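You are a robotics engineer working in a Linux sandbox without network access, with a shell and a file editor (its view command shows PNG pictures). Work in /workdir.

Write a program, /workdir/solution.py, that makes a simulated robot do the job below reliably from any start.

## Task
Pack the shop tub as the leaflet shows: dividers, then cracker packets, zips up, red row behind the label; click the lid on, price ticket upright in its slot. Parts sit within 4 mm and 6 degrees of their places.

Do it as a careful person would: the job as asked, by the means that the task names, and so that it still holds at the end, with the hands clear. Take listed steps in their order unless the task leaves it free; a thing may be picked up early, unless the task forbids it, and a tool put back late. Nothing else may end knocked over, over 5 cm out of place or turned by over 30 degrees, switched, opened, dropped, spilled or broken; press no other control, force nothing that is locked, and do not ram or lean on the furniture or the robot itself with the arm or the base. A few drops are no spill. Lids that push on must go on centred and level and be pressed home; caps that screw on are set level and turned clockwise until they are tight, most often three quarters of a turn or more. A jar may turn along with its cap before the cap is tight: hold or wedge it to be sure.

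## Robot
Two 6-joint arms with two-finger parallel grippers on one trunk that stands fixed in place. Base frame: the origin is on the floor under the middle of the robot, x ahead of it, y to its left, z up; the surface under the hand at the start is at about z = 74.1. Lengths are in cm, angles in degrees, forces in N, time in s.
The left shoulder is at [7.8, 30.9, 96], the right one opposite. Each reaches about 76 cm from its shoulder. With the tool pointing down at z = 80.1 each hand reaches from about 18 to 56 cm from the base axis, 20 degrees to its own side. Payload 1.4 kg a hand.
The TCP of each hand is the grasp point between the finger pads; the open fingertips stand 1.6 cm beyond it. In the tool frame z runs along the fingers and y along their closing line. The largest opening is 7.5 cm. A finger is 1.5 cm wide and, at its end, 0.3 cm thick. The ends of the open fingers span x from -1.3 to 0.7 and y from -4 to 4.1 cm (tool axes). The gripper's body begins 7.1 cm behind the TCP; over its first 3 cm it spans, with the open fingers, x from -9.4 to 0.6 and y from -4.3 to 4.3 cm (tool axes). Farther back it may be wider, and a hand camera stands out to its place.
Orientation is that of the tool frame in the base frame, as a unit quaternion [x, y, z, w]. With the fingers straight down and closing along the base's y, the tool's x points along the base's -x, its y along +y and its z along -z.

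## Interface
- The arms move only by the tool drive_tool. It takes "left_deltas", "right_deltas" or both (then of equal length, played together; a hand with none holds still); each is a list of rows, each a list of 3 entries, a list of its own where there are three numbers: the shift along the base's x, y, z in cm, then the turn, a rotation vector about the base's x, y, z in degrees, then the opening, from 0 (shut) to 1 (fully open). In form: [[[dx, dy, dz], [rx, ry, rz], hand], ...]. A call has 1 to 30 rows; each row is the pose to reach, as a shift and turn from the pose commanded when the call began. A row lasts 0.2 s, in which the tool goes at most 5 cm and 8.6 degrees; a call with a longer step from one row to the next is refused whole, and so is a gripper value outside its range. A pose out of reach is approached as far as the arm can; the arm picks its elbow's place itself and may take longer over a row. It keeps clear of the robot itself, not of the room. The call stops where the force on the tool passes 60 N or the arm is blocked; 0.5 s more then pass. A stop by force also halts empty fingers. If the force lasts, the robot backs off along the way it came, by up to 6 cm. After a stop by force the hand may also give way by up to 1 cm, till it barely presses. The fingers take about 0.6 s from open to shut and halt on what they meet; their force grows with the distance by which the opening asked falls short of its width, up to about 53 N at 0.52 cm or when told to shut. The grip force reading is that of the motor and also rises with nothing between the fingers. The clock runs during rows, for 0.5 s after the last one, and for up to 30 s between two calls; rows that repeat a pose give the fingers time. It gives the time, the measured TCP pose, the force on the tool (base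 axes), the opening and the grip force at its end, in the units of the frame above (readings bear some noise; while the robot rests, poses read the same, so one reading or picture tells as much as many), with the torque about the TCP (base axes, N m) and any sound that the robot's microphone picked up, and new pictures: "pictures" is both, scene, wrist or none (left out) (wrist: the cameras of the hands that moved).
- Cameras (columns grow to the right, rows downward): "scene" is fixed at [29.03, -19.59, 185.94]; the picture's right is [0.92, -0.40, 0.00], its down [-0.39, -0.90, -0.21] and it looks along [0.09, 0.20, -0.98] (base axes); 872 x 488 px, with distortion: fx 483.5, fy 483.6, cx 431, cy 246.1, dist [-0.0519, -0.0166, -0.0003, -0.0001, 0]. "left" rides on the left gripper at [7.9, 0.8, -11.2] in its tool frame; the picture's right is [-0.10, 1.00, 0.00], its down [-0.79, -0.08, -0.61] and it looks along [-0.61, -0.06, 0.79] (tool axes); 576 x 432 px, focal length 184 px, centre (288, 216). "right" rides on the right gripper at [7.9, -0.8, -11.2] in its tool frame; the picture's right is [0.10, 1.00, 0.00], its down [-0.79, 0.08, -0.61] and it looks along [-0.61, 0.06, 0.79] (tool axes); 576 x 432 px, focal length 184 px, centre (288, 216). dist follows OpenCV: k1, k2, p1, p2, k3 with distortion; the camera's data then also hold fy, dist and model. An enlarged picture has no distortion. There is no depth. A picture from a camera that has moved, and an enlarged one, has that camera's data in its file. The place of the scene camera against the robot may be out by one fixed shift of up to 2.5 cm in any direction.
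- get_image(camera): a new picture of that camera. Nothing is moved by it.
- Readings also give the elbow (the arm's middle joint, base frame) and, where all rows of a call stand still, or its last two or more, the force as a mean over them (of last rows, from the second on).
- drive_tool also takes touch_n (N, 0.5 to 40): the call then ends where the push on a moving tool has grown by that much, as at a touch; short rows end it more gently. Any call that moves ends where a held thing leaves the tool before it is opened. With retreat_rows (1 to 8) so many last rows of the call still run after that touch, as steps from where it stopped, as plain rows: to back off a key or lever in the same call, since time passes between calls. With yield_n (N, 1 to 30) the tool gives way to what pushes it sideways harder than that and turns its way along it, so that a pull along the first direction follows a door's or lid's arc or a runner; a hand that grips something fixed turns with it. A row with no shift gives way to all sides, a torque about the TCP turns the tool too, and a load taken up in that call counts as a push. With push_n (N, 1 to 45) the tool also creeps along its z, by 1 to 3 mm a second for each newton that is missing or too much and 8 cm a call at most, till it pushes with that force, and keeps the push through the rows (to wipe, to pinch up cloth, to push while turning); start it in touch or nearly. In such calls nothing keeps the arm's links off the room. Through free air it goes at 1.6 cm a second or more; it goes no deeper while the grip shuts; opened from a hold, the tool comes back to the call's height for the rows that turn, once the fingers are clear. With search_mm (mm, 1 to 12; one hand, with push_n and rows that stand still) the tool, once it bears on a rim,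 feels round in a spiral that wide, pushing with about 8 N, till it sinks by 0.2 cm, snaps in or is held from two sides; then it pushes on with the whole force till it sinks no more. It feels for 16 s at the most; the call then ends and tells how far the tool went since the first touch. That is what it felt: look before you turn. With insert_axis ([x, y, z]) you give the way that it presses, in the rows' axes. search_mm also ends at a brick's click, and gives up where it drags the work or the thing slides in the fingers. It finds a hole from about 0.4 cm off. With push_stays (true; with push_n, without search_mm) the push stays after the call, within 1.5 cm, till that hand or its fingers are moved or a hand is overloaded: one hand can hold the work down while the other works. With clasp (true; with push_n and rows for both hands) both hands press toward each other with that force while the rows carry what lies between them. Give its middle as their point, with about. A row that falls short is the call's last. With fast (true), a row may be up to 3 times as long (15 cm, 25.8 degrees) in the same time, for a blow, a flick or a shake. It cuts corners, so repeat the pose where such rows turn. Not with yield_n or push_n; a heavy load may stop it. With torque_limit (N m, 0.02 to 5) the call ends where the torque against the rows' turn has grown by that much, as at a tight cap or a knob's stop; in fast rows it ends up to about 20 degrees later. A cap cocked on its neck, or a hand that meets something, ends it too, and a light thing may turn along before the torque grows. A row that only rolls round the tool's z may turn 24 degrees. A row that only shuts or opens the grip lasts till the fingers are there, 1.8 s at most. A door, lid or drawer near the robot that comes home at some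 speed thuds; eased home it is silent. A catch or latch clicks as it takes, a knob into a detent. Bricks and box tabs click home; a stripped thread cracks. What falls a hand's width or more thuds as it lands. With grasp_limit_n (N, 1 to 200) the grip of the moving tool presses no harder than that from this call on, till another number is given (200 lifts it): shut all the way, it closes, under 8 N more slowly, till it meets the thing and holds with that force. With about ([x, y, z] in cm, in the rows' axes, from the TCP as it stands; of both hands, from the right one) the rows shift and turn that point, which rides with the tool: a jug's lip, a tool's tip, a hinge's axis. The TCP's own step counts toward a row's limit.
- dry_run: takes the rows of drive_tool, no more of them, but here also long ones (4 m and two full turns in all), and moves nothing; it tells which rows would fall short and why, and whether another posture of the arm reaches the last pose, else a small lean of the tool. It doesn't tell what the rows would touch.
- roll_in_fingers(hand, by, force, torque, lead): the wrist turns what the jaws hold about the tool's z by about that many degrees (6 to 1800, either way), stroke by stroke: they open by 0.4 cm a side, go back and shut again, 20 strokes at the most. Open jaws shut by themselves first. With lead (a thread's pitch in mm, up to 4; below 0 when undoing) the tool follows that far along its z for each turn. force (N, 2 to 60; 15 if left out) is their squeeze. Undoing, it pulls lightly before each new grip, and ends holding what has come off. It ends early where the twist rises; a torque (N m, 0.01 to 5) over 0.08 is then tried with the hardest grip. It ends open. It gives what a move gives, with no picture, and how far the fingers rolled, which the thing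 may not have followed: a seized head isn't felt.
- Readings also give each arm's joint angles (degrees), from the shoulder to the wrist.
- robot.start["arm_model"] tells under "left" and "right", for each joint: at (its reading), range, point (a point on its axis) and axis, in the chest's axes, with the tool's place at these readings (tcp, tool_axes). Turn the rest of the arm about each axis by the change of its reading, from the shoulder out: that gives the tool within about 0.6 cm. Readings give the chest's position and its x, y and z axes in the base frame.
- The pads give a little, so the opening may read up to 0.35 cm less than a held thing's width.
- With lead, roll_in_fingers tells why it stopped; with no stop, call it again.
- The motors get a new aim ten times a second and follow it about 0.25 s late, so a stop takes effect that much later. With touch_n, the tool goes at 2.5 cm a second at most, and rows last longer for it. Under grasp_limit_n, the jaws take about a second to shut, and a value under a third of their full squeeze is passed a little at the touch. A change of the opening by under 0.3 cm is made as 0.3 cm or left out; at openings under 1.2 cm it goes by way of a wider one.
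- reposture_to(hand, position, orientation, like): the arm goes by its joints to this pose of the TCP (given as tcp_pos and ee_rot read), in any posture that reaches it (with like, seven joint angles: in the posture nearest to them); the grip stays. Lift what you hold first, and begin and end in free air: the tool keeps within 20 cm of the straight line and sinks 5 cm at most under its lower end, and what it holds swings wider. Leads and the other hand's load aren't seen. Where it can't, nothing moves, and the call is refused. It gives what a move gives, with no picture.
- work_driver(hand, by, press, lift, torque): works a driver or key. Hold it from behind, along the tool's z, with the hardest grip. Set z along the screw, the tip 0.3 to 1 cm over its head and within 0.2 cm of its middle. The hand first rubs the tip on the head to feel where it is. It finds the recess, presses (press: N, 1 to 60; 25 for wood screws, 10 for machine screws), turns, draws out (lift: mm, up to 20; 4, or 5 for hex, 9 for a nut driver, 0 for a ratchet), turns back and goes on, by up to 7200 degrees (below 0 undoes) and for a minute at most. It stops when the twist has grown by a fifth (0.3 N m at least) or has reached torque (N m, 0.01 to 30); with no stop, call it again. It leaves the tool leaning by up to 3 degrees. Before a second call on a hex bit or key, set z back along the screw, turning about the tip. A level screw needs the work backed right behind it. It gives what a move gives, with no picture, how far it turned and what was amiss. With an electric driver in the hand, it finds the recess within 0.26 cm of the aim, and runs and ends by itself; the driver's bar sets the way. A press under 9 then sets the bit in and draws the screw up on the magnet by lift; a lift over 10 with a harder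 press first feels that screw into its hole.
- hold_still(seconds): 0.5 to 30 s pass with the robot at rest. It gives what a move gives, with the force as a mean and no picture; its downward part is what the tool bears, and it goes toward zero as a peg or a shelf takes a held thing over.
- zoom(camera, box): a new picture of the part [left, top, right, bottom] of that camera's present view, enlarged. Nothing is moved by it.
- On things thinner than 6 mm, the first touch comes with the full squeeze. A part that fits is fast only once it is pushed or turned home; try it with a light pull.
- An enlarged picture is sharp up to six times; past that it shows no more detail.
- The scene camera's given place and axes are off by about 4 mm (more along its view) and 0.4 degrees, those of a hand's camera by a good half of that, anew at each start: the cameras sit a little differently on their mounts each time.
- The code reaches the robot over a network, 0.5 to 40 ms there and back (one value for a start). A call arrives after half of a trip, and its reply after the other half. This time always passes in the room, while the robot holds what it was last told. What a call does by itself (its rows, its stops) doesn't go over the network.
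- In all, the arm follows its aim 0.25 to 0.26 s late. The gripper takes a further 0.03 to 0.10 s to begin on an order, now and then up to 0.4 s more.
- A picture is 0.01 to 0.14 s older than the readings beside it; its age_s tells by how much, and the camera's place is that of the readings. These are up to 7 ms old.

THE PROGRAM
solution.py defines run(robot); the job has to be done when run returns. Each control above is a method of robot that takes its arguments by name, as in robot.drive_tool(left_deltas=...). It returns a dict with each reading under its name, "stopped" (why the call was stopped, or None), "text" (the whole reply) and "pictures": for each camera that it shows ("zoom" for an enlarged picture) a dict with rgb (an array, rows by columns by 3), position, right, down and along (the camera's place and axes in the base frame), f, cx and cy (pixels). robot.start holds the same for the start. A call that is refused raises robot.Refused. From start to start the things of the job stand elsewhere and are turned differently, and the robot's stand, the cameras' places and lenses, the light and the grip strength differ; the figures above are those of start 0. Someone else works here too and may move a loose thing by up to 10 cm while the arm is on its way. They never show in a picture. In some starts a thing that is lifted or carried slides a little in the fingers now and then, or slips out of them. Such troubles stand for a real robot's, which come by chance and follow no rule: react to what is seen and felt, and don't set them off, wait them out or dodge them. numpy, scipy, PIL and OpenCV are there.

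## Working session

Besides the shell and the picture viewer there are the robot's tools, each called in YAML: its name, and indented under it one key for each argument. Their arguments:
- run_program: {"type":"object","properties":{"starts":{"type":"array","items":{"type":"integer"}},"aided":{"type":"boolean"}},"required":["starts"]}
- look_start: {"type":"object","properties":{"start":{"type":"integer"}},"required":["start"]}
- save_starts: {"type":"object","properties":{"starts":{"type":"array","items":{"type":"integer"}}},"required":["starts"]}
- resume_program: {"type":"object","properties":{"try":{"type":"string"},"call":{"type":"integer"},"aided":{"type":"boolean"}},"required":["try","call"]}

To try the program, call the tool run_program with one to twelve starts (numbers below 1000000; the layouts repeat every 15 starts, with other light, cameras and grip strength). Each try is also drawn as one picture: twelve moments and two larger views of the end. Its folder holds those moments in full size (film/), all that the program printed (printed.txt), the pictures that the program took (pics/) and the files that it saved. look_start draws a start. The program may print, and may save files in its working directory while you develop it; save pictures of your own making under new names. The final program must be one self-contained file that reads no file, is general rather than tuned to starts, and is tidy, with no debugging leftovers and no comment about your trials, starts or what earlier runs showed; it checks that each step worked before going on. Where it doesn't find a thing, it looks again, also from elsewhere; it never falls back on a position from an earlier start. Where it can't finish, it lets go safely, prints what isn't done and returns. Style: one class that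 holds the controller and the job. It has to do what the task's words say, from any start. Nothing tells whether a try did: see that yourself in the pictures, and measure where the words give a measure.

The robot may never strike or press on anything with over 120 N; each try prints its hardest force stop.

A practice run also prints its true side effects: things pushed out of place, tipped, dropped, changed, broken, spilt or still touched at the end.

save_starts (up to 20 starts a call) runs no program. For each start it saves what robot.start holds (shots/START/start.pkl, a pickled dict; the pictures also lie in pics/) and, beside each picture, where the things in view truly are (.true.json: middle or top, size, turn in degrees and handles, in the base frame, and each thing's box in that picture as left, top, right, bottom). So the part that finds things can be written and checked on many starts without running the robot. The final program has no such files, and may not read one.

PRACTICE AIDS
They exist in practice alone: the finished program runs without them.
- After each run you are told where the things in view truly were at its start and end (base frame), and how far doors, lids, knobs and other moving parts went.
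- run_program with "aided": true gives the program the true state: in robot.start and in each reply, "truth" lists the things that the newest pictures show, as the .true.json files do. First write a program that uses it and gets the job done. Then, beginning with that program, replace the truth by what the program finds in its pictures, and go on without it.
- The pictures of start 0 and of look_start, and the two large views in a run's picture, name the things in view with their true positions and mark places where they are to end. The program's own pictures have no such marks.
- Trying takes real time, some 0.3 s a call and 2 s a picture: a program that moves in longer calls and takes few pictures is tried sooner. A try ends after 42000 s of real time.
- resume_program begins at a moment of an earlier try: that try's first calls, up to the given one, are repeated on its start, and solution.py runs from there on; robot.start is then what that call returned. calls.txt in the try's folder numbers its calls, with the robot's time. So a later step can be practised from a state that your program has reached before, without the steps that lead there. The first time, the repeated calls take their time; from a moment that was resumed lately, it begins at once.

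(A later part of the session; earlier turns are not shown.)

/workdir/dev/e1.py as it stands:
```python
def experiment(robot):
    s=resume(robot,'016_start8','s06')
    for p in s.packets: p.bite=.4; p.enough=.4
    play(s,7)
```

```bash
cd /workdir && ls && ls src dev runs && wc -l src/*.py && cat build.sh && cat src/a_geo.py src/b_shapes.py
```

```text
build.sh
dev
pics
runs
shots
solution.py
src
start0
dev:
a.png
b.png
ba.py
ba2.py
e1.py
hook.py
lay.png
lay.py
layouts.pkl
lib0.py
meas.py
off.py
pat.py
poses6.pkl
poses6b.pkl
poses8.pkl
rack.png
reach.py
sheet.png
sheet.py
src_ctx2
t.py
t2.py
t3.py
t4.py
tile.py
tray.png
tub.png
vis0.py

runs:
002_start1
003_start4
004_start4
005_start4
006_start4
007_start6
008_start6
009_start0
009_start6
010_start0
011_start0
012_start0
013_start0
014_start0
015_start0
016_start8
017_start8
018_start8

src:
a_geo.py
b_shapes.py
c_vision.py
d_core.py
e_job.py
z_end.py
  126 src/a_geo.py
  150 src/b_shapes.py
  165 src/c_vision.py
  392 src/d_core.py
  480 src/e_job.py
   16 src/z_end.py
 1329 total
#!/bin/sh
# ./build.sh        -> final program;  ./build.sh dev/e1.py -> with dev hooks
cd /workdir
if [ -n "$1" ]; then cat src/*.py dev/hook.py "$1" > solution.py; else cat src/*.py > solution.py; fi
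python3 -m pyflakes solution.py 2>/dev/null | head; python3 -c "import ast;ast.parse(open('solution.py').read())"
"""Packs the shop tub: dividers, cracker packets, lid and price ticket.

Every thing is an edge model that is fitted to the hand cameras' pictures. One Kalman filter holds
the places of the things together with the arms' hidden errors, so each look also calibrates the
arm that took it. Lengths are in cm at the things' nominal size; their common scale is estimated.
"""
from contextlib import suppress
from functools import partial
from types import SimpleNamespace as Record

import cv2
import numpy as np
from scipy.ndimage import gaussian_filter1d
from scipy.optimize import linear_sum_assignment
from scipy.spatial import ConvexHull

U, V, W = np.eye(3)
ZERO = np.zeros(3)
DEG = np.pi / 180
ORIGIN = np.array([45., 0., 74.])
JOINTS = [0, 1, 3, 4, 5, 6]
OPEN = 7.5


# ---------------------------------------------------------------- geometry

def frame(rotation=np.eye(3), position=ZERO):
    pose = np.eye(4)
    pose[:3, :3], pose[:3, 3] = rotation, position
    return pose


def inverse(pose):
    return frame(pose[:3, :3].T, -pose[:3, :3].T @ pose[:3, 3])


def rotation(vector):
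    return cv2.Rodrigues(np.asarray(vector, float))[0]


def turn_vector(matrix):
    sine = (matrix - matrix.T)[[2, 0, 1], [1, 2, 0]] / 2
    if np.trace(matrix) < 2.9:
        return cv2.Rodrigues(np.ascontiguousarray(matrix))[0].ravel()
    return sine * (1 + sine @ sine / 6)


def twist(six):
    return frame(rotation(six[3:]), six[:3])


def untwist(pose):
    return np.r_[pose[:3, 3], turn_vector(pose[:3, :3])]


def shift(x=0., y=0., z=0.):
    return frame(position=(x, y, z))


def turn(axis, degrees):
    return frame(rotation(axis * degrees * DEG))


def apply(pose, points):
    return np.asarray(points, float) @ pose[:3, :3].T + pose[:3, 3]


def heading(pose):
    return np.arctan2(pose[1, 0], pose[0, 0]) / DEG


def blend(start, end, part):
    six = untwist(inverse(start) @ end)
    return start @ twist(six * part)


def from_quaternion(q):
    q = np.array(q, float) / np.linalg.norm(q)
    sine = np.linalg.norm(q[:3])
    return rotation(q[:3] / max(sine, 1e-9) * 2 * np.arctan2(sine, q[3]))


def tool(yaw=0., pitch=0., roll=0.):
    """Fingers down, camera behind; pitch leans them away from the camera, roll to its left."""
    return turn(W, yaw) @ turn(U, roll) @ turn(V, -pitch) @ frame(np.diag([-1., 1., -1.]))


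def sigmas(length, angle):
    return np.r_[np.broadcast_to(length, 3), np.broadcast_to(angle, 3) * DEG]


def box_points(box):
    """A lattice over a box that is given as three (low, high) pairs."""
    axes = [np.linspace(low, high, 2 + int((high - low) / 2.5)) for low, high in box]
    return np.stack(np.meshgrid(*axes), -1).reshape(-1, 3)


def forward(chain, joints, jacobian=False):
    pose, axes, points = np.eye(4), [], []
    for axis, point, angle in zip(chain.axes, chain.points, (joints - chain.zero) * DEG):
        axes.append(pose[:3, :3] @ axis)
        points.append(pose[:3, :3] @ point + pose[:3, 3])
        about = rotation(axis * angle)
        pose = pose @ frame(about, point - about @ point)
    pose = pose @ chain.tool
    if not jacobian:
        return pose
    return pose, np.vstack([np.cross(axes, pose[:3, 3] - points).T, np.transpose(axes)])


def solve_joints(chain, target, joints, limits):
    """The joints nearest to the target pose, and the miss in cm."""
    weight = np.array([1, 1, 1, 20, 20, 20.])
    for _ in range(40):
        pose, jacobian = forward(chain, joints, True)
        miss = weight * np.r_[target[:3, 3] - pose[:3, 3], turn_vector(target[:3, :3] @ pose[:3, :3].T)]
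        if np.linalg.norm(miss) < .003:
            break
        jacobian = jacobian * weight[:, None]
        step = np.linalg.solve(jacobian.T @ jacobian + .3 * np.eye(6), jacobian.T @ miss) / DEG
        moved = np.clip(joints + step * min(1, 25 / np.abs(step).max()), *limits.T)
        if np.abs(moved - joints).max() < .002:
            break
        joints = moved
    return joints, np.linalg.norm(miss)


# ---------------------------------------------------------------- edge models
# A thing's axes: u along its length, v across (the tub's label faces -v), w up from its foot.

# A tint mixes red, green, blue, and the least and the greatest of the three.
TINTS = {'green': (-1, 1, 0, 0, 0), 'blue': (-1, 0, 1, 0, 0), 'yellow': (.7, .5, -1, 0, 0), 'red': (1, -1, 0, 0, 0),
         'pale': (-.2, .2, 1, 0, 0), 'bright': (.33, .34, .33, 0, 0), 'pink': (.7, -1.3, .6, 0, 0),
         'dark': (-.5, -.25, -.25, 0, 0), 'grey': (0, 0, 0, 1.3, -1)}
TINT_MIX = np.array(list(TINTS.values()), np.float32)
POINT, ALONG, FACE, OTHER = (slice(k, k + 3) for k in (0, 3, 6, 9))
TINT, BAR, WEIGHT, RADIUS, ROUGH = range(12, 17)

TUB = Record(length=9.44, width=5.98, height=9.64, floor=.32, groove=3.02, row=2.91)
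PLATE = Record(long=9.085, short=5.615, height=5.3, half=.1)
PACKET = Record(width=2.7, half=1.01, height=8.48,
                skin=[(2.76, .03, 8.48), (2.6, .03, -.03), (2.16, .31, 0), (0, .46, 0), (2.08, .72, 1.03),
                      (2.13, .76, 4.23), (0, .96, 1.37), (0, .97, 5.03), (1.69, .92, 3.4)])
TRAY = Record(pitch=6.85, row=4.81, foot=.585, height=3.44)
RACK = Record(pitch=2.5, foot=.585, height=1.73, length=4.13)
TICKET = Record(width=2.92, half=.1, height=4.83)
LID = Record(length=9.8, width=6.35, height=.9, ridge=3.53, half=.77, top=2.9, seat=8.9, floor=1.2)
COLOURS = {'red': (.07, .0), 'orange': (.05, -.04), 'green': (-.03, -.05), 'white': (0, 0)}


def edge(start, end, face, tint, other=ZERO, bar=0., weight=1., radius=0., rough=.05, step=.5):
    """Samples of an edge whose tint falls toward face; with other, only where it is an outline."""
    start, end = np.array(start, float), np.array(end, float)
    length = np.linalg.norm(end - start)
    count = max(1, round(length / step))
    points = start + (end - start) * ((np.arange(count) + .5) / count)[:, None]
    rest = np.r_[(end - start) / length, face, other, list(TINTS).index(tint), bar, weight, radius, rough]
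    return np.c_[points, np.tile(rest, (count, 1))]


def model(edges=(), blocks=(), convex=False):
    """Edge samples, and the solid blocks (u0, u1, v0, v1, w0, w1) that hide what lies behind."""
    blocks = np.sort(np.array(blocks, float).reshape(-1, 3, 2), axis=2)
    return Record(edges=np.vstack([np.zeros((0, 17)), *edges]), blocks=blocks, inner=blocks[:0] if convex else blocks)


def placed(shape, pose):
    edges = shape.edges.copy()
    edges[:, POINT] = apply(pose, edges[:, POINT])
    for part in (ALONG, FACE, OTHER):
        edges[:, part] = edges[:, part] @ pose[:3, :3].T
    return model([edges], apply(pose, shape.blocks.transpose(0, 2, 1)).transpose(0, 2, 1))


def joined(*shapes):
    return model([shape.edges for shape in shapes], np.vstack([shape.blocks for shape in shapes]))


def plate_model(length, height, tint, tops, bottoms, notches=()):
    half, edges = PLATE.half, []
    for side in (-1, 1):
        v = side * half
        edges += [edge((a, 0, height), (b, 0, height), side * V, tint, radius=.085) for a, b in tops]
        edges += [edge((a, v, 0), (b, v, 0), -W, tint, side * V, weight=.6) for a, b in bottoms]
        for end in (-1, 1):
            edges.append(edge((end * length, v, .5), (end * length, v, height - .5), end * U, tint, side * V, step=.3))
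            edges += [edge((u - end * .15, v, low), (u - end * .15, v, high), end * U, tint, side * V, weight=.5)
                      for u, low, high in notches]
    return model(edges, [(-length, length, -half, half, 0, height)])


def long_model():
    return plate_model(PLATE.long, PLATE.height, 'yellow', [(-8.7, 8.7)], [(-8.6, -3.6), (-2.4, 2.4), (3.6, 8.6)],
                       [(u, .5, 2.5) for u in (-TUB.groove, TUB.groove)])


def short_model():
    return plate_model(PLATE.short, PLATE.height, 'blue', [(-5.3, -3.4), (-2.4, -.5), (.5, 2.4), (3.4, 5.3)],
                       [(-5.2, 5.2)], [(u, 2.9, 4.8) for u in (-TUB.row, 0, TUB.row)])


def ticket_model():
    return plate_model(TICKET.width, TICKET.height, 'pale', [(-2.7, 2.7)], [(-2.7, 2.7)])


def rack_model():
    edges, blocks = [], []
    for slot in range(-3, 3):
        for side in (-1, 1):
            near, far = (slot * RACK.pitch + side * v for v in (.165, .853))
            blocks.append((-RACK.length, RACK.length, near, far, 0, RACK.height))
            edges += [edge((-3.8, v, RACK.height), (3.8, v, RACK.height), face, 'bright', weight=.3, step=.9)
                      for v, face in ((near, -side * V), (far, side * V))]
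    return model(edges, blocks)


def tray_model():
    length, outer, inner, top, edges, blocks = 10.42, 1.617, 1.139, TRAY.height, [], []
    for row in range(4):
        v = (row - 1.5) * TRAY.row
        for side in (-1, 1):
            edges.append(edge((-length, v + side * outer, top), (length, v + side * outer, top), side * V, 'green',
                              step=.7))
            edges += [edge((u - 2.9, v + side * inner, top), (u + 2.9, v + side * inner, top), -side * V, 'green',
                           step=.7) for u in (-TRAY.pitch, 0, TRAY.pitch)]
            edges += [edge((side * u, v - 1, top), (side * u, v + 1, top), side * face, 'green')
                      for u, face in ((3.08, -U), (3.70, U), (9.82, -U), (length, U))]
            blocks += [(-length, length, v + side * inner, v + side * outer, 0, top),
                       (side * 9.82, side * length, v - outer, v + outer, 0, top)]
    return model(edges, blocks)


def packet_model():
    """A pillow: wherever its skin turns away from the eye, it shows greyer than what lies behind."""
    width, half, height = PACKET.width, PACKET.half, PACKET.height
    skin = [(end * u, side * v, w) for u, v, w in PACKET.skin for end in (-1, 1) for side in (-1, 1)]
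    hull, edges = ConvexHull(skin), []
    for face, corners in enumerate(hull.simplices):
        for k, other in enumerate(hull.neighbors[face]):
            normals = hull.equations[[face, other], :3]
            if face < other and normals[0] @ normals[1] < .999:
                start, end = hull.points[np.delete(corners, k)]
                edges.append(edge(start, end, normals[0], 'grey', normals[1], rough=.09, step=.35))
    return model(edges, [(-2.2, 2.2, -half, half, 0, 6.4), (-width, width, -.4, .4, 0, height)], True)


def tub_model():
    length, width, edges = 9.33, 5.845, []
    for side in (-1, 1):
        for w, weight in ((9.546, 1.), (.15, .5)):
            edges.append(edge((-9, side * width, w), (9, side * width, w), V, 'pale', bar=.2, weight=weight))
            edges.append(edge((side * length, -5.5, w), (side * length, 5.5, w), U, 'pale', bar=.2, weight=weight))
        edges.append(edge((side * 4.18, -6, 1.2), (side * 4.18, -6, 3.5), side * U, 'red', step=.3))
        edges.append(edge((-3.9, -6, 2.35 + side * 1.45), (3.9, -6, 2.35 + side * 1.45), side * W, 'red'))
    return model(edges, [(-4.1, 4.1, -5.97, -5.87, 1., 3.7)])


def lid_model():
    radius, edges = .35, []
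    length, width = LID.length - radius, LID.width - radius
    for side in (-1, 1):
        for w, face in ((LID.height - radius, W), (radius, -W)):
            edges.append(edge((-9, side * width, w), (9, side * width, w), side * V, 'pink', face, radius=radius))
            edges.append(edge((side * length, -5.6, w), (side * length, 5.6, w), side * U, 'pink', face, radius=radius))
    edges.append(edge((-2.7, 0, LID.top - .05), (2.7, 0, LID.top - .05), V, 'dark', bar=.3, step=.25))
    return model(edges, [(-LID.length, LID.length, -LID.width, LID.width, 0, LID.height),
                         (-LID.ridge, LID.ridge, -LID.half, LID.half, LID.height, LID.top)], True)


def hand_model(opening):
    levels = [(1.7, .4, -1.6, .45), (.4, -.9, -2.7, .7), (-.9, -2.4, -3.9, 1.25), (-2.4, -4, -5.2, 1.8),
              (-4, -5.6, -6.5, 2.4)]
    blocks = [(back, .75, side * (opening / 2 - .05), side * (opening / 2 + thick), low, high)
              for low, high, back, thick in levels for side in (-1, 1)]
    return model([], blocks + [(-9.4, .8, -5.5, 5.5, -20, -5.6)])
```

```bash
cd /workdir && cat src/c_vision.py
```

```text
# ---------------------------------------------------------------- fitting models to pictures

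def project(view, points):
    return view.focal * points[..., :2] / np.maximum(points[..., 2:], .5) + view.centre


def channels(rgb):
    return np.concatenate([rgb, rgb.min(-1, keepdims=True), rgb.max(-1, keepdims=True)], -1)


def hidden(points, eye, blocks):
    rays = eye - points
    rays[np.abs(rays) < 1e-6] = 1e-6
    enter = (blocks[None, :, :, 0] + .03 - points[:, None]) / rays[:, None]
    leave = (blocks[None, :, :, 1] - .03 - points[:, None]) / rays[:, None]
    near, far = np.minimum(enter, leave).max(2), np.maximum(enter, leave).min(2)
    return ((far > near) & (far > 0) & (near < 1)).any(1)


def showing(edges, blocks, pose):
    """The samples that their own thing does not hide; pose is the thing's in the camera's frame."""
    eye = inverse(pose)[:3, 3]
    rays = eye - edges[:, POINT]
    edges = edges[(rays * edges[:, FACE]).sum(1) * (rays * edges[:, OTHER]).sum(1) <= 0]
    return edges[~hidden(edges[:, POINT], eye, blocks)]


def bulge(edges, scale):
    """How many px a rounded or thin edge shows beside its middle line; blur widens the thinnest."""
    return np.hypot(edges[:, RADIUS] * scale, .9 * (edges[:, RADIUS] > 0))


def outline(view, edges, pose):
    """Where samples lie in the picture, the way in which their tint rises, and their px per cm."""
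    points = apply(pose, edges[:, POINT])
    spot = project(view, points)
    along, inward = ((project(view, points + .01 * way @ pose[:3, :3].T) - spot) * 100
                     for way in (edges[:, ALONG], -edges[:, FACE] - edges[:, OTHER]))
    stretch = np.linalg.norm(along, axis=-1) + 1e-9
    normal = along[..., ::-1] * (-1, 1) / stretch[..., None]
    normal *= np.where((inward * normal).sum(-1) < 0, -1, 1)[..., None]
    scale = view.focal / np.maximum(points[..., 2], .5)
    return spot - normal * bulge(edges, scale)[:, None], normal, scale, stretch


def visible(view, shape, pose):
    edges = showing(shape.edges, shape.inner, pose)
    spot, _, scale, stretch = outline(view, edges, pose)
    inside = ((spot > 4) & (spot < np.array(view.rgb.shape[1::-1]) - 5)).all(1)
    edges = edges[inside & (scale < view.focal / 2) & (stretch > .2 * scale)]
    for cover, blocks in view.covers:
        back = inverse(cover)
        edges = edges[~hidden(apply(back @ pose, edges[:, POINT]), back[:3, 3], blocks)]
    return edges


def match(view, edges, pose, reach):
    """For each sample the best edge across it within reach px: its place, normal and quality."""
    spot, normal, scale, stretch = outline(view, edges, pose)
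    across = np.arange(-reach - 6, reach + 6.1, .5)
    along = np.linspace(-.2, .2, 5) * stretch[:, None]
    grid = (spot[:, None, None] + across[:, None] * normal[:, None, None]
            + along[:, :, None, None] * (normal[:, ::-1] * (1, -1))[:, None, None])
    grid = grid.astype(np.float32).reshape(len(spot), -1, 2)
    strips = cv2.remap(view.rgb, grid[..., 0], grid[..., 1], cv2.INTER_LINEAR, borderMode=cv2.BORDER_REPLICATE)
    strips = channels(strips.reshape(len(spot), 5, len(across), 3).mean(1))
    profile = np.einsum('noc,nc->no', strips, TINT_MIX[edges[:, TINT].astype(int)])
    answer = gaussian_filter1d(profile, 2., axis=1, order=1) * 5
    bars = edges[:, BAR] > 0
    if bars.any():
        smooth = gaussian_filter1d(profile[bars], 2., axis=1)
        flank = np.round(np.clip(1.6 * edges[bars, BAR] * scale[bars], 3, 9) + 1).astype(int)[:, None]
        low, high = (np.take_along_axis(smooth, np.clip(np.arange(len(across)) + way * flank, 0, len(across) - 1), 1)
                     for way in (-1, 1))
        answer[bars] = smooth - (low + high) / 2 - np.abs(high - low) / 4
    peak = (answer > np.roll(answer, 1, 1)) & (answer >= np.roll(answer, -1, 1)) & (np.abs(across) <= reach)
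    merit = peak * np.maximum(answer, 0) ** .7 * np.exp(-.7 * (across / reach) ** 2)
    rows, best = np.arange(len(spot)), np.clip(merit.argmax(1), 1, len(across) - 2)
    before, top, after = (answer[rows, best + k] for k in (-1, 0, 1))
    offset = across[best] + .25 * np.clip((before - after) / np.minimum(before - 2 * top + after, -1e-6), -1, 1)
    quality = (merit[rows, best] > 0) * np.clip((top - 2) / 8, 0, 1) * edges[:, WEIGHT]
    return spot + offset[:, None] * normal, normal, quality


def linearise(view, edges, pose, spots, normal):
    """How far the spots lie from the samples in px, and how a twist of the pose changes that."""
    points = apply(pose, edges[:, POINT])
    scale = view.focal / np.maximum(points[:, 2], .5)
    slope = np.c_[normal, -(normal * points[:, :2]).sum(1) / points[:, 2]] * scale[:, None] @ pose[:3, :3]
    miss = ((spots - project(view, points)) * normal).sum(1) + bulge(edges, scale)
    return miss, np.c_[slope, np.cross(edges[:, POINT], slope)], scale


def fit(view, shape, expected, spread, pose=None, reach=None):
    """Fits a model near its expected pose; score is the share of its visible edges that agree."""
    pose = expected if pose is None else pose
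    prior = np.linalg.inv(spread + 1e-9 * np.eye(6))
    edges = visible(view, shape, pose)
    if reach is None and len(edges):
        _, slope, _ = linearise(view, edges, pose, *outline(view, edges, pose)[:2])
        reach = np.clip(2.5 * np.sqrt(((slope @ spread) * slope).sum(1).mean()), 4, 26)
    while len(edges) > 5:
        spots, normal, quality = match(view, edges, pose, round(reach))
        width = max(.5, reach / 3)
        for _ in range(5):
            miss, slope, scale = linearise(view, edges, pose, spots, normal)
            slack = np.maximum(width, edges[:, ROUGH] * scale / 2)
            weight = quality / (1 + (miss / slack) ** 2) ** 2 / (width ** 2 + (6 * edges[:, ROUGH] ** 2 * scale) ** 2) / 6
            information, pull = slope.T @ (slope * weight[:, None]), slope.T @ (weight * miss)
            step = np.linalg.solve(information + prior, pull - prior @ untwist(inverse(expected) @ pose))
            pose = pose @ twist(step)
        if reach < 2.5:
            agreed = (quality * (np.abs(miss) < np.maximum(1.2, edges[:, ROUGH] * scale))).sum()
            away = untwist(inverse(expected) @ pose)
            return Record(pose=pose, information=information, pull=pull - information @ step, agreed=agreed,
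                          score=agreed / edges[:, WEIGHT].sum(), surprise=away @ prior @ away)
        reach *= .68
        edges = visible(view, shape, pose)
    return Record(pose=pose, information=np.zeros((6, 6)), pull=np.zeros(6), agreed=0., score=0., surprise=0.)


def direction_maps(view, tint, slack):
    """For 16 directions: how clearly the tint rises that way near each px, less mere clutter."""
    plane = cv2.GaussianBlur(channels(view.rgb) @ TINT_MIX[tint], (0, 0), 1.)
    gx, gy = (cv2.Sobel(plane, cv2.CV_32F, *way, ksize=3) / 8 for way in ((1, 0), (0, 1)))
    strength = np.clip((np.hypot(gx, gy) - .8) / 3, 0, 1)
    angle = np.arctan2(gy, gx)
    disc = cv2.getStructuringElement(cv2.MORPH_ELLIPSE, (2 * slack + 1, 2 * slack + 1))
    maps = np.array([cv2.GaussianBlur(cv2.dilate(strength * (np.cos(angle - k * np.pi / 8) > .95), disc), (0, 0),
                                      slack / 2) for k in range(16)])
    return maps - .7 * maps.mean(0)


def search(view, shape, poses, places, slack, count):
    """The likeliest of the poses (in the camera's frame) when moved to each of the places."""
    maps, found = {}, []
    size = np.array(view.rgb.shape[1::-1])
    for pose in poses:
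        edges = showing(shape.edges, shape.inner, frame(pose[:3, :3], pose[:3, 3] + places.mean(0)))
        edges = edges[np.linspace(0, len(edges) - 1, min(len(edges), 130)).astype(int)]
        points = apply(pose, edges[:, POINT]) + places[:, None]
        spot = project(view, points)
        along, inward = (project(view, points + .01 * way @ pose[:3, :3].T) - spot
                         for way in (edges[:, ALONG], -edges[:, FACE] - edges[:, OTHER]))
        side = np.sign(inward[..., 1] * along[..., 0] - inward[..., 0] * along[..., 1])
        way = np.round(np.arctan2(side * along[..., 0], -side * along[..., 1]) * 8 / np.pi).astype(int) % 16
        inside = ((spot >= 0) & (spot < size - 1)).all(-1) & (points[..., 2] > 2)
        column, row = np.clip(spot + .5, 0, size - 1).astype(int).transpose(2, 0, 1)
        total = np.zeros(len(places))
        for tint in np.unique(edges[:, TINT]).astype(int):
            if tint not in maps:
                maps[tint] = direction_maps(view, tint, slack)
            own = edges[:, TINT] == tint
            total += (maps[tint][way[:, own], row[:, own], column[:, own]] * inside[:, own]) @ edges[own, WEIGHT]
        total /= edges[:, WEIGHT].sum()
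        found += [(total[k], frame(pose[:3, :3], pose[:3, 3] + places[k])) for k in np.argsort(-total)[:3 * count]]
    best = []
    for _, pose in sorted(found, key=lambda item: -item[0]):
        if all(np.linalg.norm(untwist(inverse(pose) @ other) / sigmas(1.8, 12)) > 1 for other in best):
            best.append(pose)
            if len(best) == count:
                break
    return best
```

```bash
cd /workdir && cat src/d_core.py
```

```text
class Packer:
    """The filter, the arms' control and the job."""

    PLAY = np.array([.15, .15, .15, .25, .25, .25])

    def __init__(self, robot):
        self.robot = robot
        self.mean, self.covariance = np.zeros(0), np.zeros((0, 0))
        self.level, self.scale = self.unknown([1.]), self.unknown([.025])
        self.left, self.right = self.arms = [self.new_arm(name) for name in ('left', 'right')]
        self.read(robot.start)
        self.things, self.heard = [], ''
        self.prepare_job()

    # ------------------------------------------------------------ filter

    def unknown(self, sigma):
        slots = np.arange(len(sigma)) + len(self.mean)
        self.mean = np.r_[self.mean, np.zeros(len(sigma))]
        self.covariance = np.pad(self.covariance, (0, len(sigma)))
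        self.covariance[slots, slots] = np.square(sigma)
        return slots

    def new_arm(self, name):
        start = self.robot.start
        data, camera = start['arm_model'][name], start['pictures'][name]
        chest = frame(np.array(start['chest axes']).T, start['chest position'])
        axes = np.array(data['axis'])[JOINTS] @ chest[:3, :3].T
        chain = Record(axes=axes / np.linalg.norm(axes, axis=1)[:, None], zero=np.array(data['at'])[JOINTS],
                       points=apply(chest, np.array(data['point'])[JOINTS]),
                       tool=self.squared(chest @ frame(np.array(data['tool_axes']).T, data['tcp'])))
        hand = frame(from_quaternion(start[name + '_ee_rot']), start[name + '_tcp_pos'])
        eye = self.squared(frame(np.array([camera['right'], camera['down'], camera['along']]).T, camera['position']))
        limits = np.array(data['range'])[JOINTS] + (3, -3)
        limits[2, 0] = 30
        arm = Record(name=name, side=1 if name == 'left' else -1, chain=chain, limits=limits, joints=chain.zero,
                     mount=inverse(hand) @ eye, focal=camera['f'], size=np.array(camera['rgb'].shape[1::-1]),
                     offset=self.unknown([1, 1, 1, 3.5, 3.5, 3.5]), play=self.unknown(self.PLAY),
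                     base=self.unknown([1.2] * 3), seat=self.unknown(sigmas(.2, .25)), grip=1., parent=None)
        arm.slots = np.r_[arm.offset, arm.play, arm.base, arm.seat]
        return arm

    @staticmethod
    def squared(pose):
        left, _, right = np.linalg.svd(pose[:3, :3])
        return frame(left @ right, pose[:3, 3])

    def new_thing(self, name, shape, hull, repeats=(), enough=.6, **handling):
        """hull is the box to keep clear of; repeats are the steps at which the thing looks the same."""
        thing = Record(name=name, shape=shape, hull=np.reshape(hull, (3, 2)), repeats=repeats, enough=enough,
                       parent=None, base=None, settled=True, slots=self.unknown([0.] * 6), **handling)
        self.things.append(thing)
        return thing

    def assume(self, thing, parent, base, sigma):
        """Starts a thing afresh at base in its parent's frame; no parent means on the table."""
        thing.parent, thing.base = parent, base
        self.mean[thing.slots] = self.covariance[thing.slots] = self.covariance[:, thing.slots] = 0
        self.loosen(thing, sigma)

    def assume_standing(self, thing, pose, length=5., angle=20.):
        base = shift(*pose[:2, 3]) @ turn(W, heading(pose))
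        self.assume(thing, None, base, sigmas((length, length, .03), (.1, .1, angle)))

    def loosen(self, thing, sigma, pivot=ZERO):
        lever = np.eye(6)
        lever[:3, 3:] = np.cross(pivot, np.eye(3)).T
        self.covariance[np.ix_(thing.slots, thing.slots)] += lever * np.square(sigma) @ lever.T

    def pose(self, item, state=None):
        """The pose of a thing or a hand, or with None that of the table."""
        state = self.mean if state is None else state
        if item is None:
            return shift(z=ORIGIN[2] + state[self.level[0]])
        if not self.is_arm(item):
            return self.pose(item.parent, state) @ item.base @ twist(state[item.slots])
        pose = forward(item.chain, item.joints + state[item.offset] + state[item.play]) @ item.rest
        pose[:3, 3] = ORIGIN + (pose[:3, 3] + state[item.base] - ORIGIN) / (1 + state[self.scale[0]])
        return pose

    def is_arm(self, item):
        return item is self.left or item is self.right

    def eye(self, arm, state=None):
        state = self.mean if state is None else state
        mount = arm.mount @ twist(state[arm.seat])
        mount[:3, 3] /= 1 + state[self.scale[0]]
        return self.pose(arm, state) @ mount

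    def seen_from(self, arm, thing, state=None):
        """A thing's pose in a camera's frame, and how its twist follows the filter's state."""
        state = self.mean if state is None else state
        slots, item = [*self.level, *self.scale, *arm.slots], thing
        while item is not None:
            slots, item = slots + list(item.slots), item.parent
        pose = inverse(self.eye(arm, state)) @ self.pose(thing, state)
        slope = np.zeros((6, len(state)))
        for slot in set(slots):
            nudged = state.copy()
            nudged[slot] += 1e-4
            slope[:, slot] = untwist(inverse(self.eye(arm, nudged) @ pose) @ self.pose(thing, nudged)) * 1e4
        return pose, slope

    def update(self, arm, thing, found):
        damp = np.linalg.inv(np.eye(6) + found.information * sigmas(.02, .06) ** 2)
        information, pull, state = damp @ found.information, damp @ found.pull, self.mean
        for _ in range(3):
            pose, slope = self.seen_from(arm, thing, state)
            cross = self.covariance @ slope.T
            gain = cross @ np.linalg.inv(np.eye(6) + information @ slope @ cross)
            away = untwist(inverse(found.pose) @ pose) + slope @ (self.mean - state)
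            state = self.mean + gain @ (pull - information @ away)
        self.mean = state
        self.covariance -= gain @ information @ cross.T
        self.covariance = (self.covariance + self.covariance.T) / 2

    def read(self, reply):
        """Takes in the readings; the joints' play is forgotten as far as they have moved."""
        for arm in self.arms:
            joints = np.array(reply[arm.name + '_joint angles'])[JOINTS]
            travel = np.abs(joints - arm.joints)
            keep = np.exp(-travel / 3 - np.linalg.norm(travel) / 30)
            self.mean[arm.play] *= keep
            self.covariance[arm.play] *= keep[:, None]
            self.covariance[:, arm.play] *= keep
            self.covariance[arm.play, arm.play] += (1 - keep ** 2) * self.PLAY ** 2
            self.covariance[arm.offset, arm.offset] += .03 ** 2 * np.linalg.norm(travel) / 30
            arm.joints, arm.width = joints, reply[arm.name + '_grip_width']
            arm.force = np.array(reply[arm.name + '_wrist_force'])
            arm.reading = frame(from_quaternion(reply[arm.name + '_ee_rot']), reply[arm.name + '_tcp_pos'])
            arm.rest = inverse(forward(arm.chain, joints)) @ arm.reading

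    # ------------------------------------------------------------ looking

    def photograph(self, arm, points=None, margin=1.5):
        """A picture enlarged to show the points, or else the whole view."""
        half, middle = arm.size / 2, arm.size / 2
        if points is not None:
            points = apply(inverse(self.eye(arm)), points)
            spots = np.clip(project(Record(focal=arm.focal, centre=half), points), 0, arm.size)
            reach = np.ptp(spots, axis=0) / 2 + margin * arm.focal / max(np.median(points[:, 2]), 5)
            half = np.ceil(np.clip((reach / half).max(), 1 / 6, 1) * half / (4, 3) - 1e-6) * (4, 3)
            middle = np.clip((spots.min(0) + spots.max(0)) // 2, half, arm.size - half)
        reply = self.robot.zoom(camera=arm.name, box=[int(k) for k in (*(middle - half), *(middle + half))])
        picture = reply['pictures']['zoom']
        return Record(arm=arm, rgb=np.asarray(picture['rgb'], np.float32), focal=picture['f'], covers=[],
                      centre=np.array([picture['cx'], picture['cy']]) - .5)

    def whole(self, thing):
        """A thing's model together with the parts that are settled in it."""
        parts = [part for part in self.things if part.parent is thing and part.settled]
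        return joined(thing.shape, *(placed(part.shape, part.base) for part in parts)) if parts else thing.shape

    def extent(self, *things):
        return np.vstack([apply(self.pose(thing), self.whole(thing).edges[:, POINT]) for thing in things])

    def cover(self, view, thing):
        back = inverse(self.eye(view.arm))
        others = [(other, other.shape) for other in self.things if other.base is not None and other is not thing
                  and not (other.parent is thing and other.settled)]
        others += [(arm, hand_model(arm.width)) for arm in self.arms]
        view.covers = [(back @ self.pose(item), shape.blocks) for item, shape in others]

    def measure(self, view, thing, starts=(None,), reach=None):
        expected, slope = self.seen_from(view.arm, thing)
        spread, shape = slope @ self.covariance @ slope.T, self.whole(thing)
        self.cover(view, thing)
        return max((fit(view, shape, expected, spread, start, reach) for start in starts),
                   key=lambda found: found.agreed * found.score)

    def jolt(self, thing):
        """Allows for a slip of a thing in the fingers, or for a nudge where it stands."""
        if self.is_arm(thing.parent):
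            self.loosen(thing, sigmas((.5, .05, .5), (1, 6, 1)), thing.grasp[:3, 3])
        else:
            self.loosen(thing, sigmas((.4, .4, 0), (0, 0, 2.5)) if thing.parent is None else sigmas(.3, 3))

    def track(self, view, thing):
        """Corrects the filter by a thing that the picture shows about where it is expected."""
        found = self.measure(view, thing)
        before = self.covariance.copy()
        if found.score < .95:
            self.jolt(thing)
            expected, slope = self.seen_from(view.arm, thing)
            draws = np.random.default_rng(0).multivariate_normal(ZERO.repeat(2), slope @ self.covariance @ slope.T, 8)
            moved = self.measure(view, thing, [None] + [expected @ twist(1.2 * draw) for draw in draws])
            if moved.agreed > 1.12 * found.agreed + 2 and moved.score > found.score or found.surprise > 50:
                found = moved
            else:
                self.covariance = before.copy()
        if found.score < thing.enough or found.surprise > 50 or found.agreed < 6:
            self.covariance = before
            return False
        self.update(view.arm, thing, found)
        return True

    def candidate(self, view, thing, middle, extent, yaws):
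        """The best fit of a thing that stands within extent of middle, and its pose; changes nothing."""
        eye, shape = self.eye(view.arm), self.whole(thing)
        grid = np.mgrid[-extent[0]:extent[0] + .1:.8, -extent[1]:extent[1] + .1:.8, 0:1].reshape(3, -1).T
        centre = inverse(eye) @ self.pose(None) @ shift(*middle)
        slack = int(np.clip(.6 * view.focal / np.linalg.norm(centre[:3, 3]), 2, 9))
        starts = search(view, shape, [centre @ turn(W, yaw) for yaw in yaws], grid @ eye[:3, :3], slack, 10)
        before = self.mean.copy(), self.covariance.copy(), thing.parent, thing.base

        def attempt(start):
            self.assume_standing(thing, eye @ start, 8., 25.)
            return self.measure(view, thing, reach=2.2 * slack)

        def best(fits):
            return max(fits, key=lambda found: found.agreed * found.score * (found.surprise < 40))

        found = best(map(attempt, starts))
        found = best([found, *(attempt(found.pose @ shift(way * u, way * v)) for u, v in thing.repeats
                               for way in (-1, 1))])
        self.mean, self.covariance, thing.parent, thing.base = before
        return found, eye @ found.pose

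    def find(self, arm, thing, middle, extent, yaws):
        """Searches the camera's view for a standing thing, then an enlargement of the likeliest place."""
        corners = np.array([(x, y, z) for x in (-1, 1) for y in (-1, 1) for z in (0, 1)])
        view = self.photograph(arm, apply(self.pose(None) @ shift(*middle), corners * (*extent, 9)), 5.)
        _, pose = self.candidate(view, thing, middle, extent, yaws)
        view = self.photograph(arm, apply(pose, self.whole(thing).edges[:, POINT]), 4.)
        found, pose = self.candidate(view, thing, pose[:2, 3], (4.8, 4.8), heading(pose) + np.arange(-16, 17, 4))
        if found.score < thing.enough or found.agreed < 20 or found.surprise > 40:
            return False
        self.assume_standing(thing, pose, 8., 25.)
        self.update(arm, thing, found)
        return True

    # ------------------------------------------------------------ moving

    def joints_for(self, arm, target, near=None):
        """The joint readings that truly bring the hand to target, or None if it is out of reach."""
        error = self.mean[arm.offset] + self.mean[arm.play]
        position = ORIGIN + (target[:3, 3] - ORIGIN) * (1 + self.mean[self.scale[0]]) - self.mean[arm.base]
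        if near is None:
            way = position - arm.chain.points[0]
            bearing = np.arctan2(way[1], way[0]) / DEG
            near = np.array([-bearing, 45, 75, 45, 90, 0.])
            near[5] = np.clip((heading(target @ turn(V, 180)) - bearing + 180) % 360 - 180, -110, 110)
        joints, miss = solve_joints(arm.chain, frame(target[:3, :3], position) @ inverse(arm.rest), near + error,
                                    arm.limits + error[:, None])
        return joints - error if miss < .03 else None

    def reaches(self, arm, *targets):
        return all(self.joints_for(arm, target) is not None for target in targets)

    def drive(self, arm, path, grip=None, **options):
        """Plays joint readings as rows; returns why the call was stopped, if it was."""
        arm.grip = arm.grip if grip is None else float(np.clip(grip, 0, 1))
        poses = [forward(arm.chain, joints) @ arm.rest for joints in path]
        for first in range(0, len(poses), 18):
            rows, last = [], arm.reading
            for pose in poses[first:first + 18]:
                step = untwist(inverse(last) @ pose)
                count = int(np.ceil(max(np.linalg.norm(step[:3]) / 4.8, np.linalg.norm(step[3:]) / DEG / 8.2, .5)))
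                for between in (blend(last, pose, (k + 1) / count) for k in range(count)):
                    spin = turn_vector(between[:3, :3] @ arm.reading[:3, :3].T) / DEG
                    rows.append([(between[:3, 3] - arm.reading[:3, 3]).tolist(), spin.tolist(), arm.grip])
                last = pose
            reply = self.robot.drive_tool(**{arm.name + '_deltas': rows[:30]}, pictures='none', **options)
            self.read(reply)
            self.heard += reply.get('heard') or ''
            if 'left the tool' in (reply['stopped'] or ''):
                raise Slipped('a thing slipped out of the %s hand' % arm.name)
            if reply['stopped']:
                return reply['stopped']
        return None

    def glide(self, arm, *targets, pace=2.5, wait=0, **options):
        """Moves the hand along straight lines after wait rows; pace is in cm a row."""
        path, joints, last = [arm.joints] * wait, arm.joints, self.pose(arm)
        for target in targets:
            step = untwist(inverse(last) @ target)
            count = int(np.ceil(max(np.linalg.norm(step[:3]), np.linalg.norm(step[3:]) / DEG / 2.4, .01) / pace))
            for k in range(count):
                joints = self.joints_for(arm, blend(last, target, (k + 1) / count), joints)
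                if joints is None:
                    raise Setback('a place is out of the %s arm\'s reach' % arm.name)
                path.append(joints)
            last = target
        return self.drive(arm, path, **options)

    def carried(self, arm):
        return next((thing for thing in self.things if thing.parent is arm), None)

    def probes(self, arm, opening):
        """Points on the outside of a hand, its camera and its load, in the tool's frame."""
        boxes = [*hand_model(opening).blocks[:-1], ((-9.4, .8), (-5, 5), (-12, -7)), ((5.5, 10), (-3, 3), (-14, -9.9))]
        points = [box_points(np.array(box)) for box in boxes]
        load = self.carried(arm)
        if load is not None:
            points.append(apply(self.in_hand(load), box_points(load.hull)))
        return np.vstack(points)

    def in_hand(self, thing):
        return thing.base @ twist(self.mean[thing.slots])

    def room(self, points, *ignore):
        """How far the points stay from the things on the table."""
        least = np.inf
        for thing in self.things:
            if not self.is_arm(thing.parent) and not any(thing is other for other in ignore):
                local = apply(inverse(self.pose(thing)), points)
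                least = min(least, np.maximum(thing.hull[:, 0] - local, local - thing.hull[:, 1]).max(1).min())
        return least

    def headroom(self, points, *ignore):
        return min(self.room(points, *ignore), points[:, 2].min() - self.pose(None)[2, 3])

    def pose_at(self, arm, joints):
        now, arm.joints = arm.joints, joints
        pose, arm.joints = self.pose(arm), now
        return pose

    def raised(self, arm, pose, rise):
        """Joints for a pose lifted by rise, with the fingers leant outward as far as the reach asks."""
        across = rotation(W * self.bearing(arm, pose[:3, 3]) * DEG) @ V
        for lean in range(0, 41, 5):
            joints = self.joints_for(arm, frame(rotation(-across * lean * DEG) @ pose[:3, :3], pose[:3, 3] + rise * W))
            if joints is not None:
                return joints
        return None

    def travel(self, arm, target, opening=None):
        """Moves the hand through free air by its joints, in as low an arch as clears everything."""
        goal, start = self.joints_for(arm, target), self.pose(arm)
        if goal is None:
            raise Setback('a place is out of the %s arm\'s reach' % arm.name)
        probes, best = self.probes(arm, max(arm.width, opening or 0)), None
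        ends = min(self.headroom(apply(pose, probes)) for pose in (start, target))
        for rise in (0, 2, 4, 7, 10):
            stops = [self.raised(arm, pose, rise) for pose in (start, target)] if rise else []
            path = [arm.joints]
            for stop in [joints for joints in stops if joints is not None] + [goal]:
                count = 1 + int(np.abs(stop - path[-1]).max() / 4)
                path += list(np.linspace(path[-1], stop, count + 1)[1:])
            middle = path[len(path) // 4:-(len(path) // 4) or None]
            room = min(self.headroom(apply(self.pose_at(arm, joints), probes)) - needed
                       for part, needed in ((path, min(ends - .2, 1.5)), (middle, min(ends + .5, 1.5)))
                       for joints in part)
            if best is None or room > best[0] + .05:
                best = room, path
            if room >= 0:
                break
        path = best[1]
        path = path[1:-1] + [(path[-2] + 3 * goal) / 4, goal]
        if self.drive(arm, path, None if opening is None else opening / OPEN):
            raise Setback('the %s arm was stopped on its way' % arm.name)

    def above(self, arm, pose, rise):
        """The pose lifted by rise, or by as much of it as the arm reaches."""
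        for part in (1, .8, .6, .4, .2):
            joints = self.raised(arm, pose, rise * part)
            if joints is not None:
                return self.pose_at(arm, joints)
        return pose

    def lift(self, arm, straight, rise):
        """Takes the hand up by rise, of which the first part is straight up."""
        pose = self.pose(arm)
        first = [shift(z=straight) @ pose] if self.reaches(arm, shift(z=straight) @ pose) else []
        self.glide(arm, *first, self.above(arm, pose, rise), pace=1.6)

    def press(self, arm, force, rows=8):
        self.drive(arm, [arm.joints] * rows, push_n=force, insert_axis=[0, 0, -1])

    def relax(self, arm):
        """Eases off a press, by which the soft joints have been bent."""
        for _ in range(4):
            if arm.force[2] > 7:
                self.glide(arm, shift(z=(arm.force[2] - 3) / 25) @ self.pose(arm), pace=.6)

    def set_grip(self, arm, opening, **options):
        """Opens or shuts the fingers to so many cm."""
        self.drive(arm, [arm.joints] * 2, opening / OPEN, **options)

    def vantage(self, arm, point, yaw, pitch, roll, distance, ahead=10.):
        """The hand's pose that shows a point so many degrees ahead of the fingers' direction."""
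        pose = tool(yaw, pitch, roll)
        ray = pose[:3, :3] @ (-np.sin(ahead * DEG), 0, np.cos(ahead * DEG))
        return shift(*(point - distance * ray - pose[:3, :3] @ arm.mount[:3, 3])) @ pose

    def bearing(self, arm, point):
        way = point - arm.chain.points[0]
        return np.arctan2(way[1], way[0]) / DEG

    def height(self, pose):
        return pose[2, 3] - self.pose(None)[2, 3]
```

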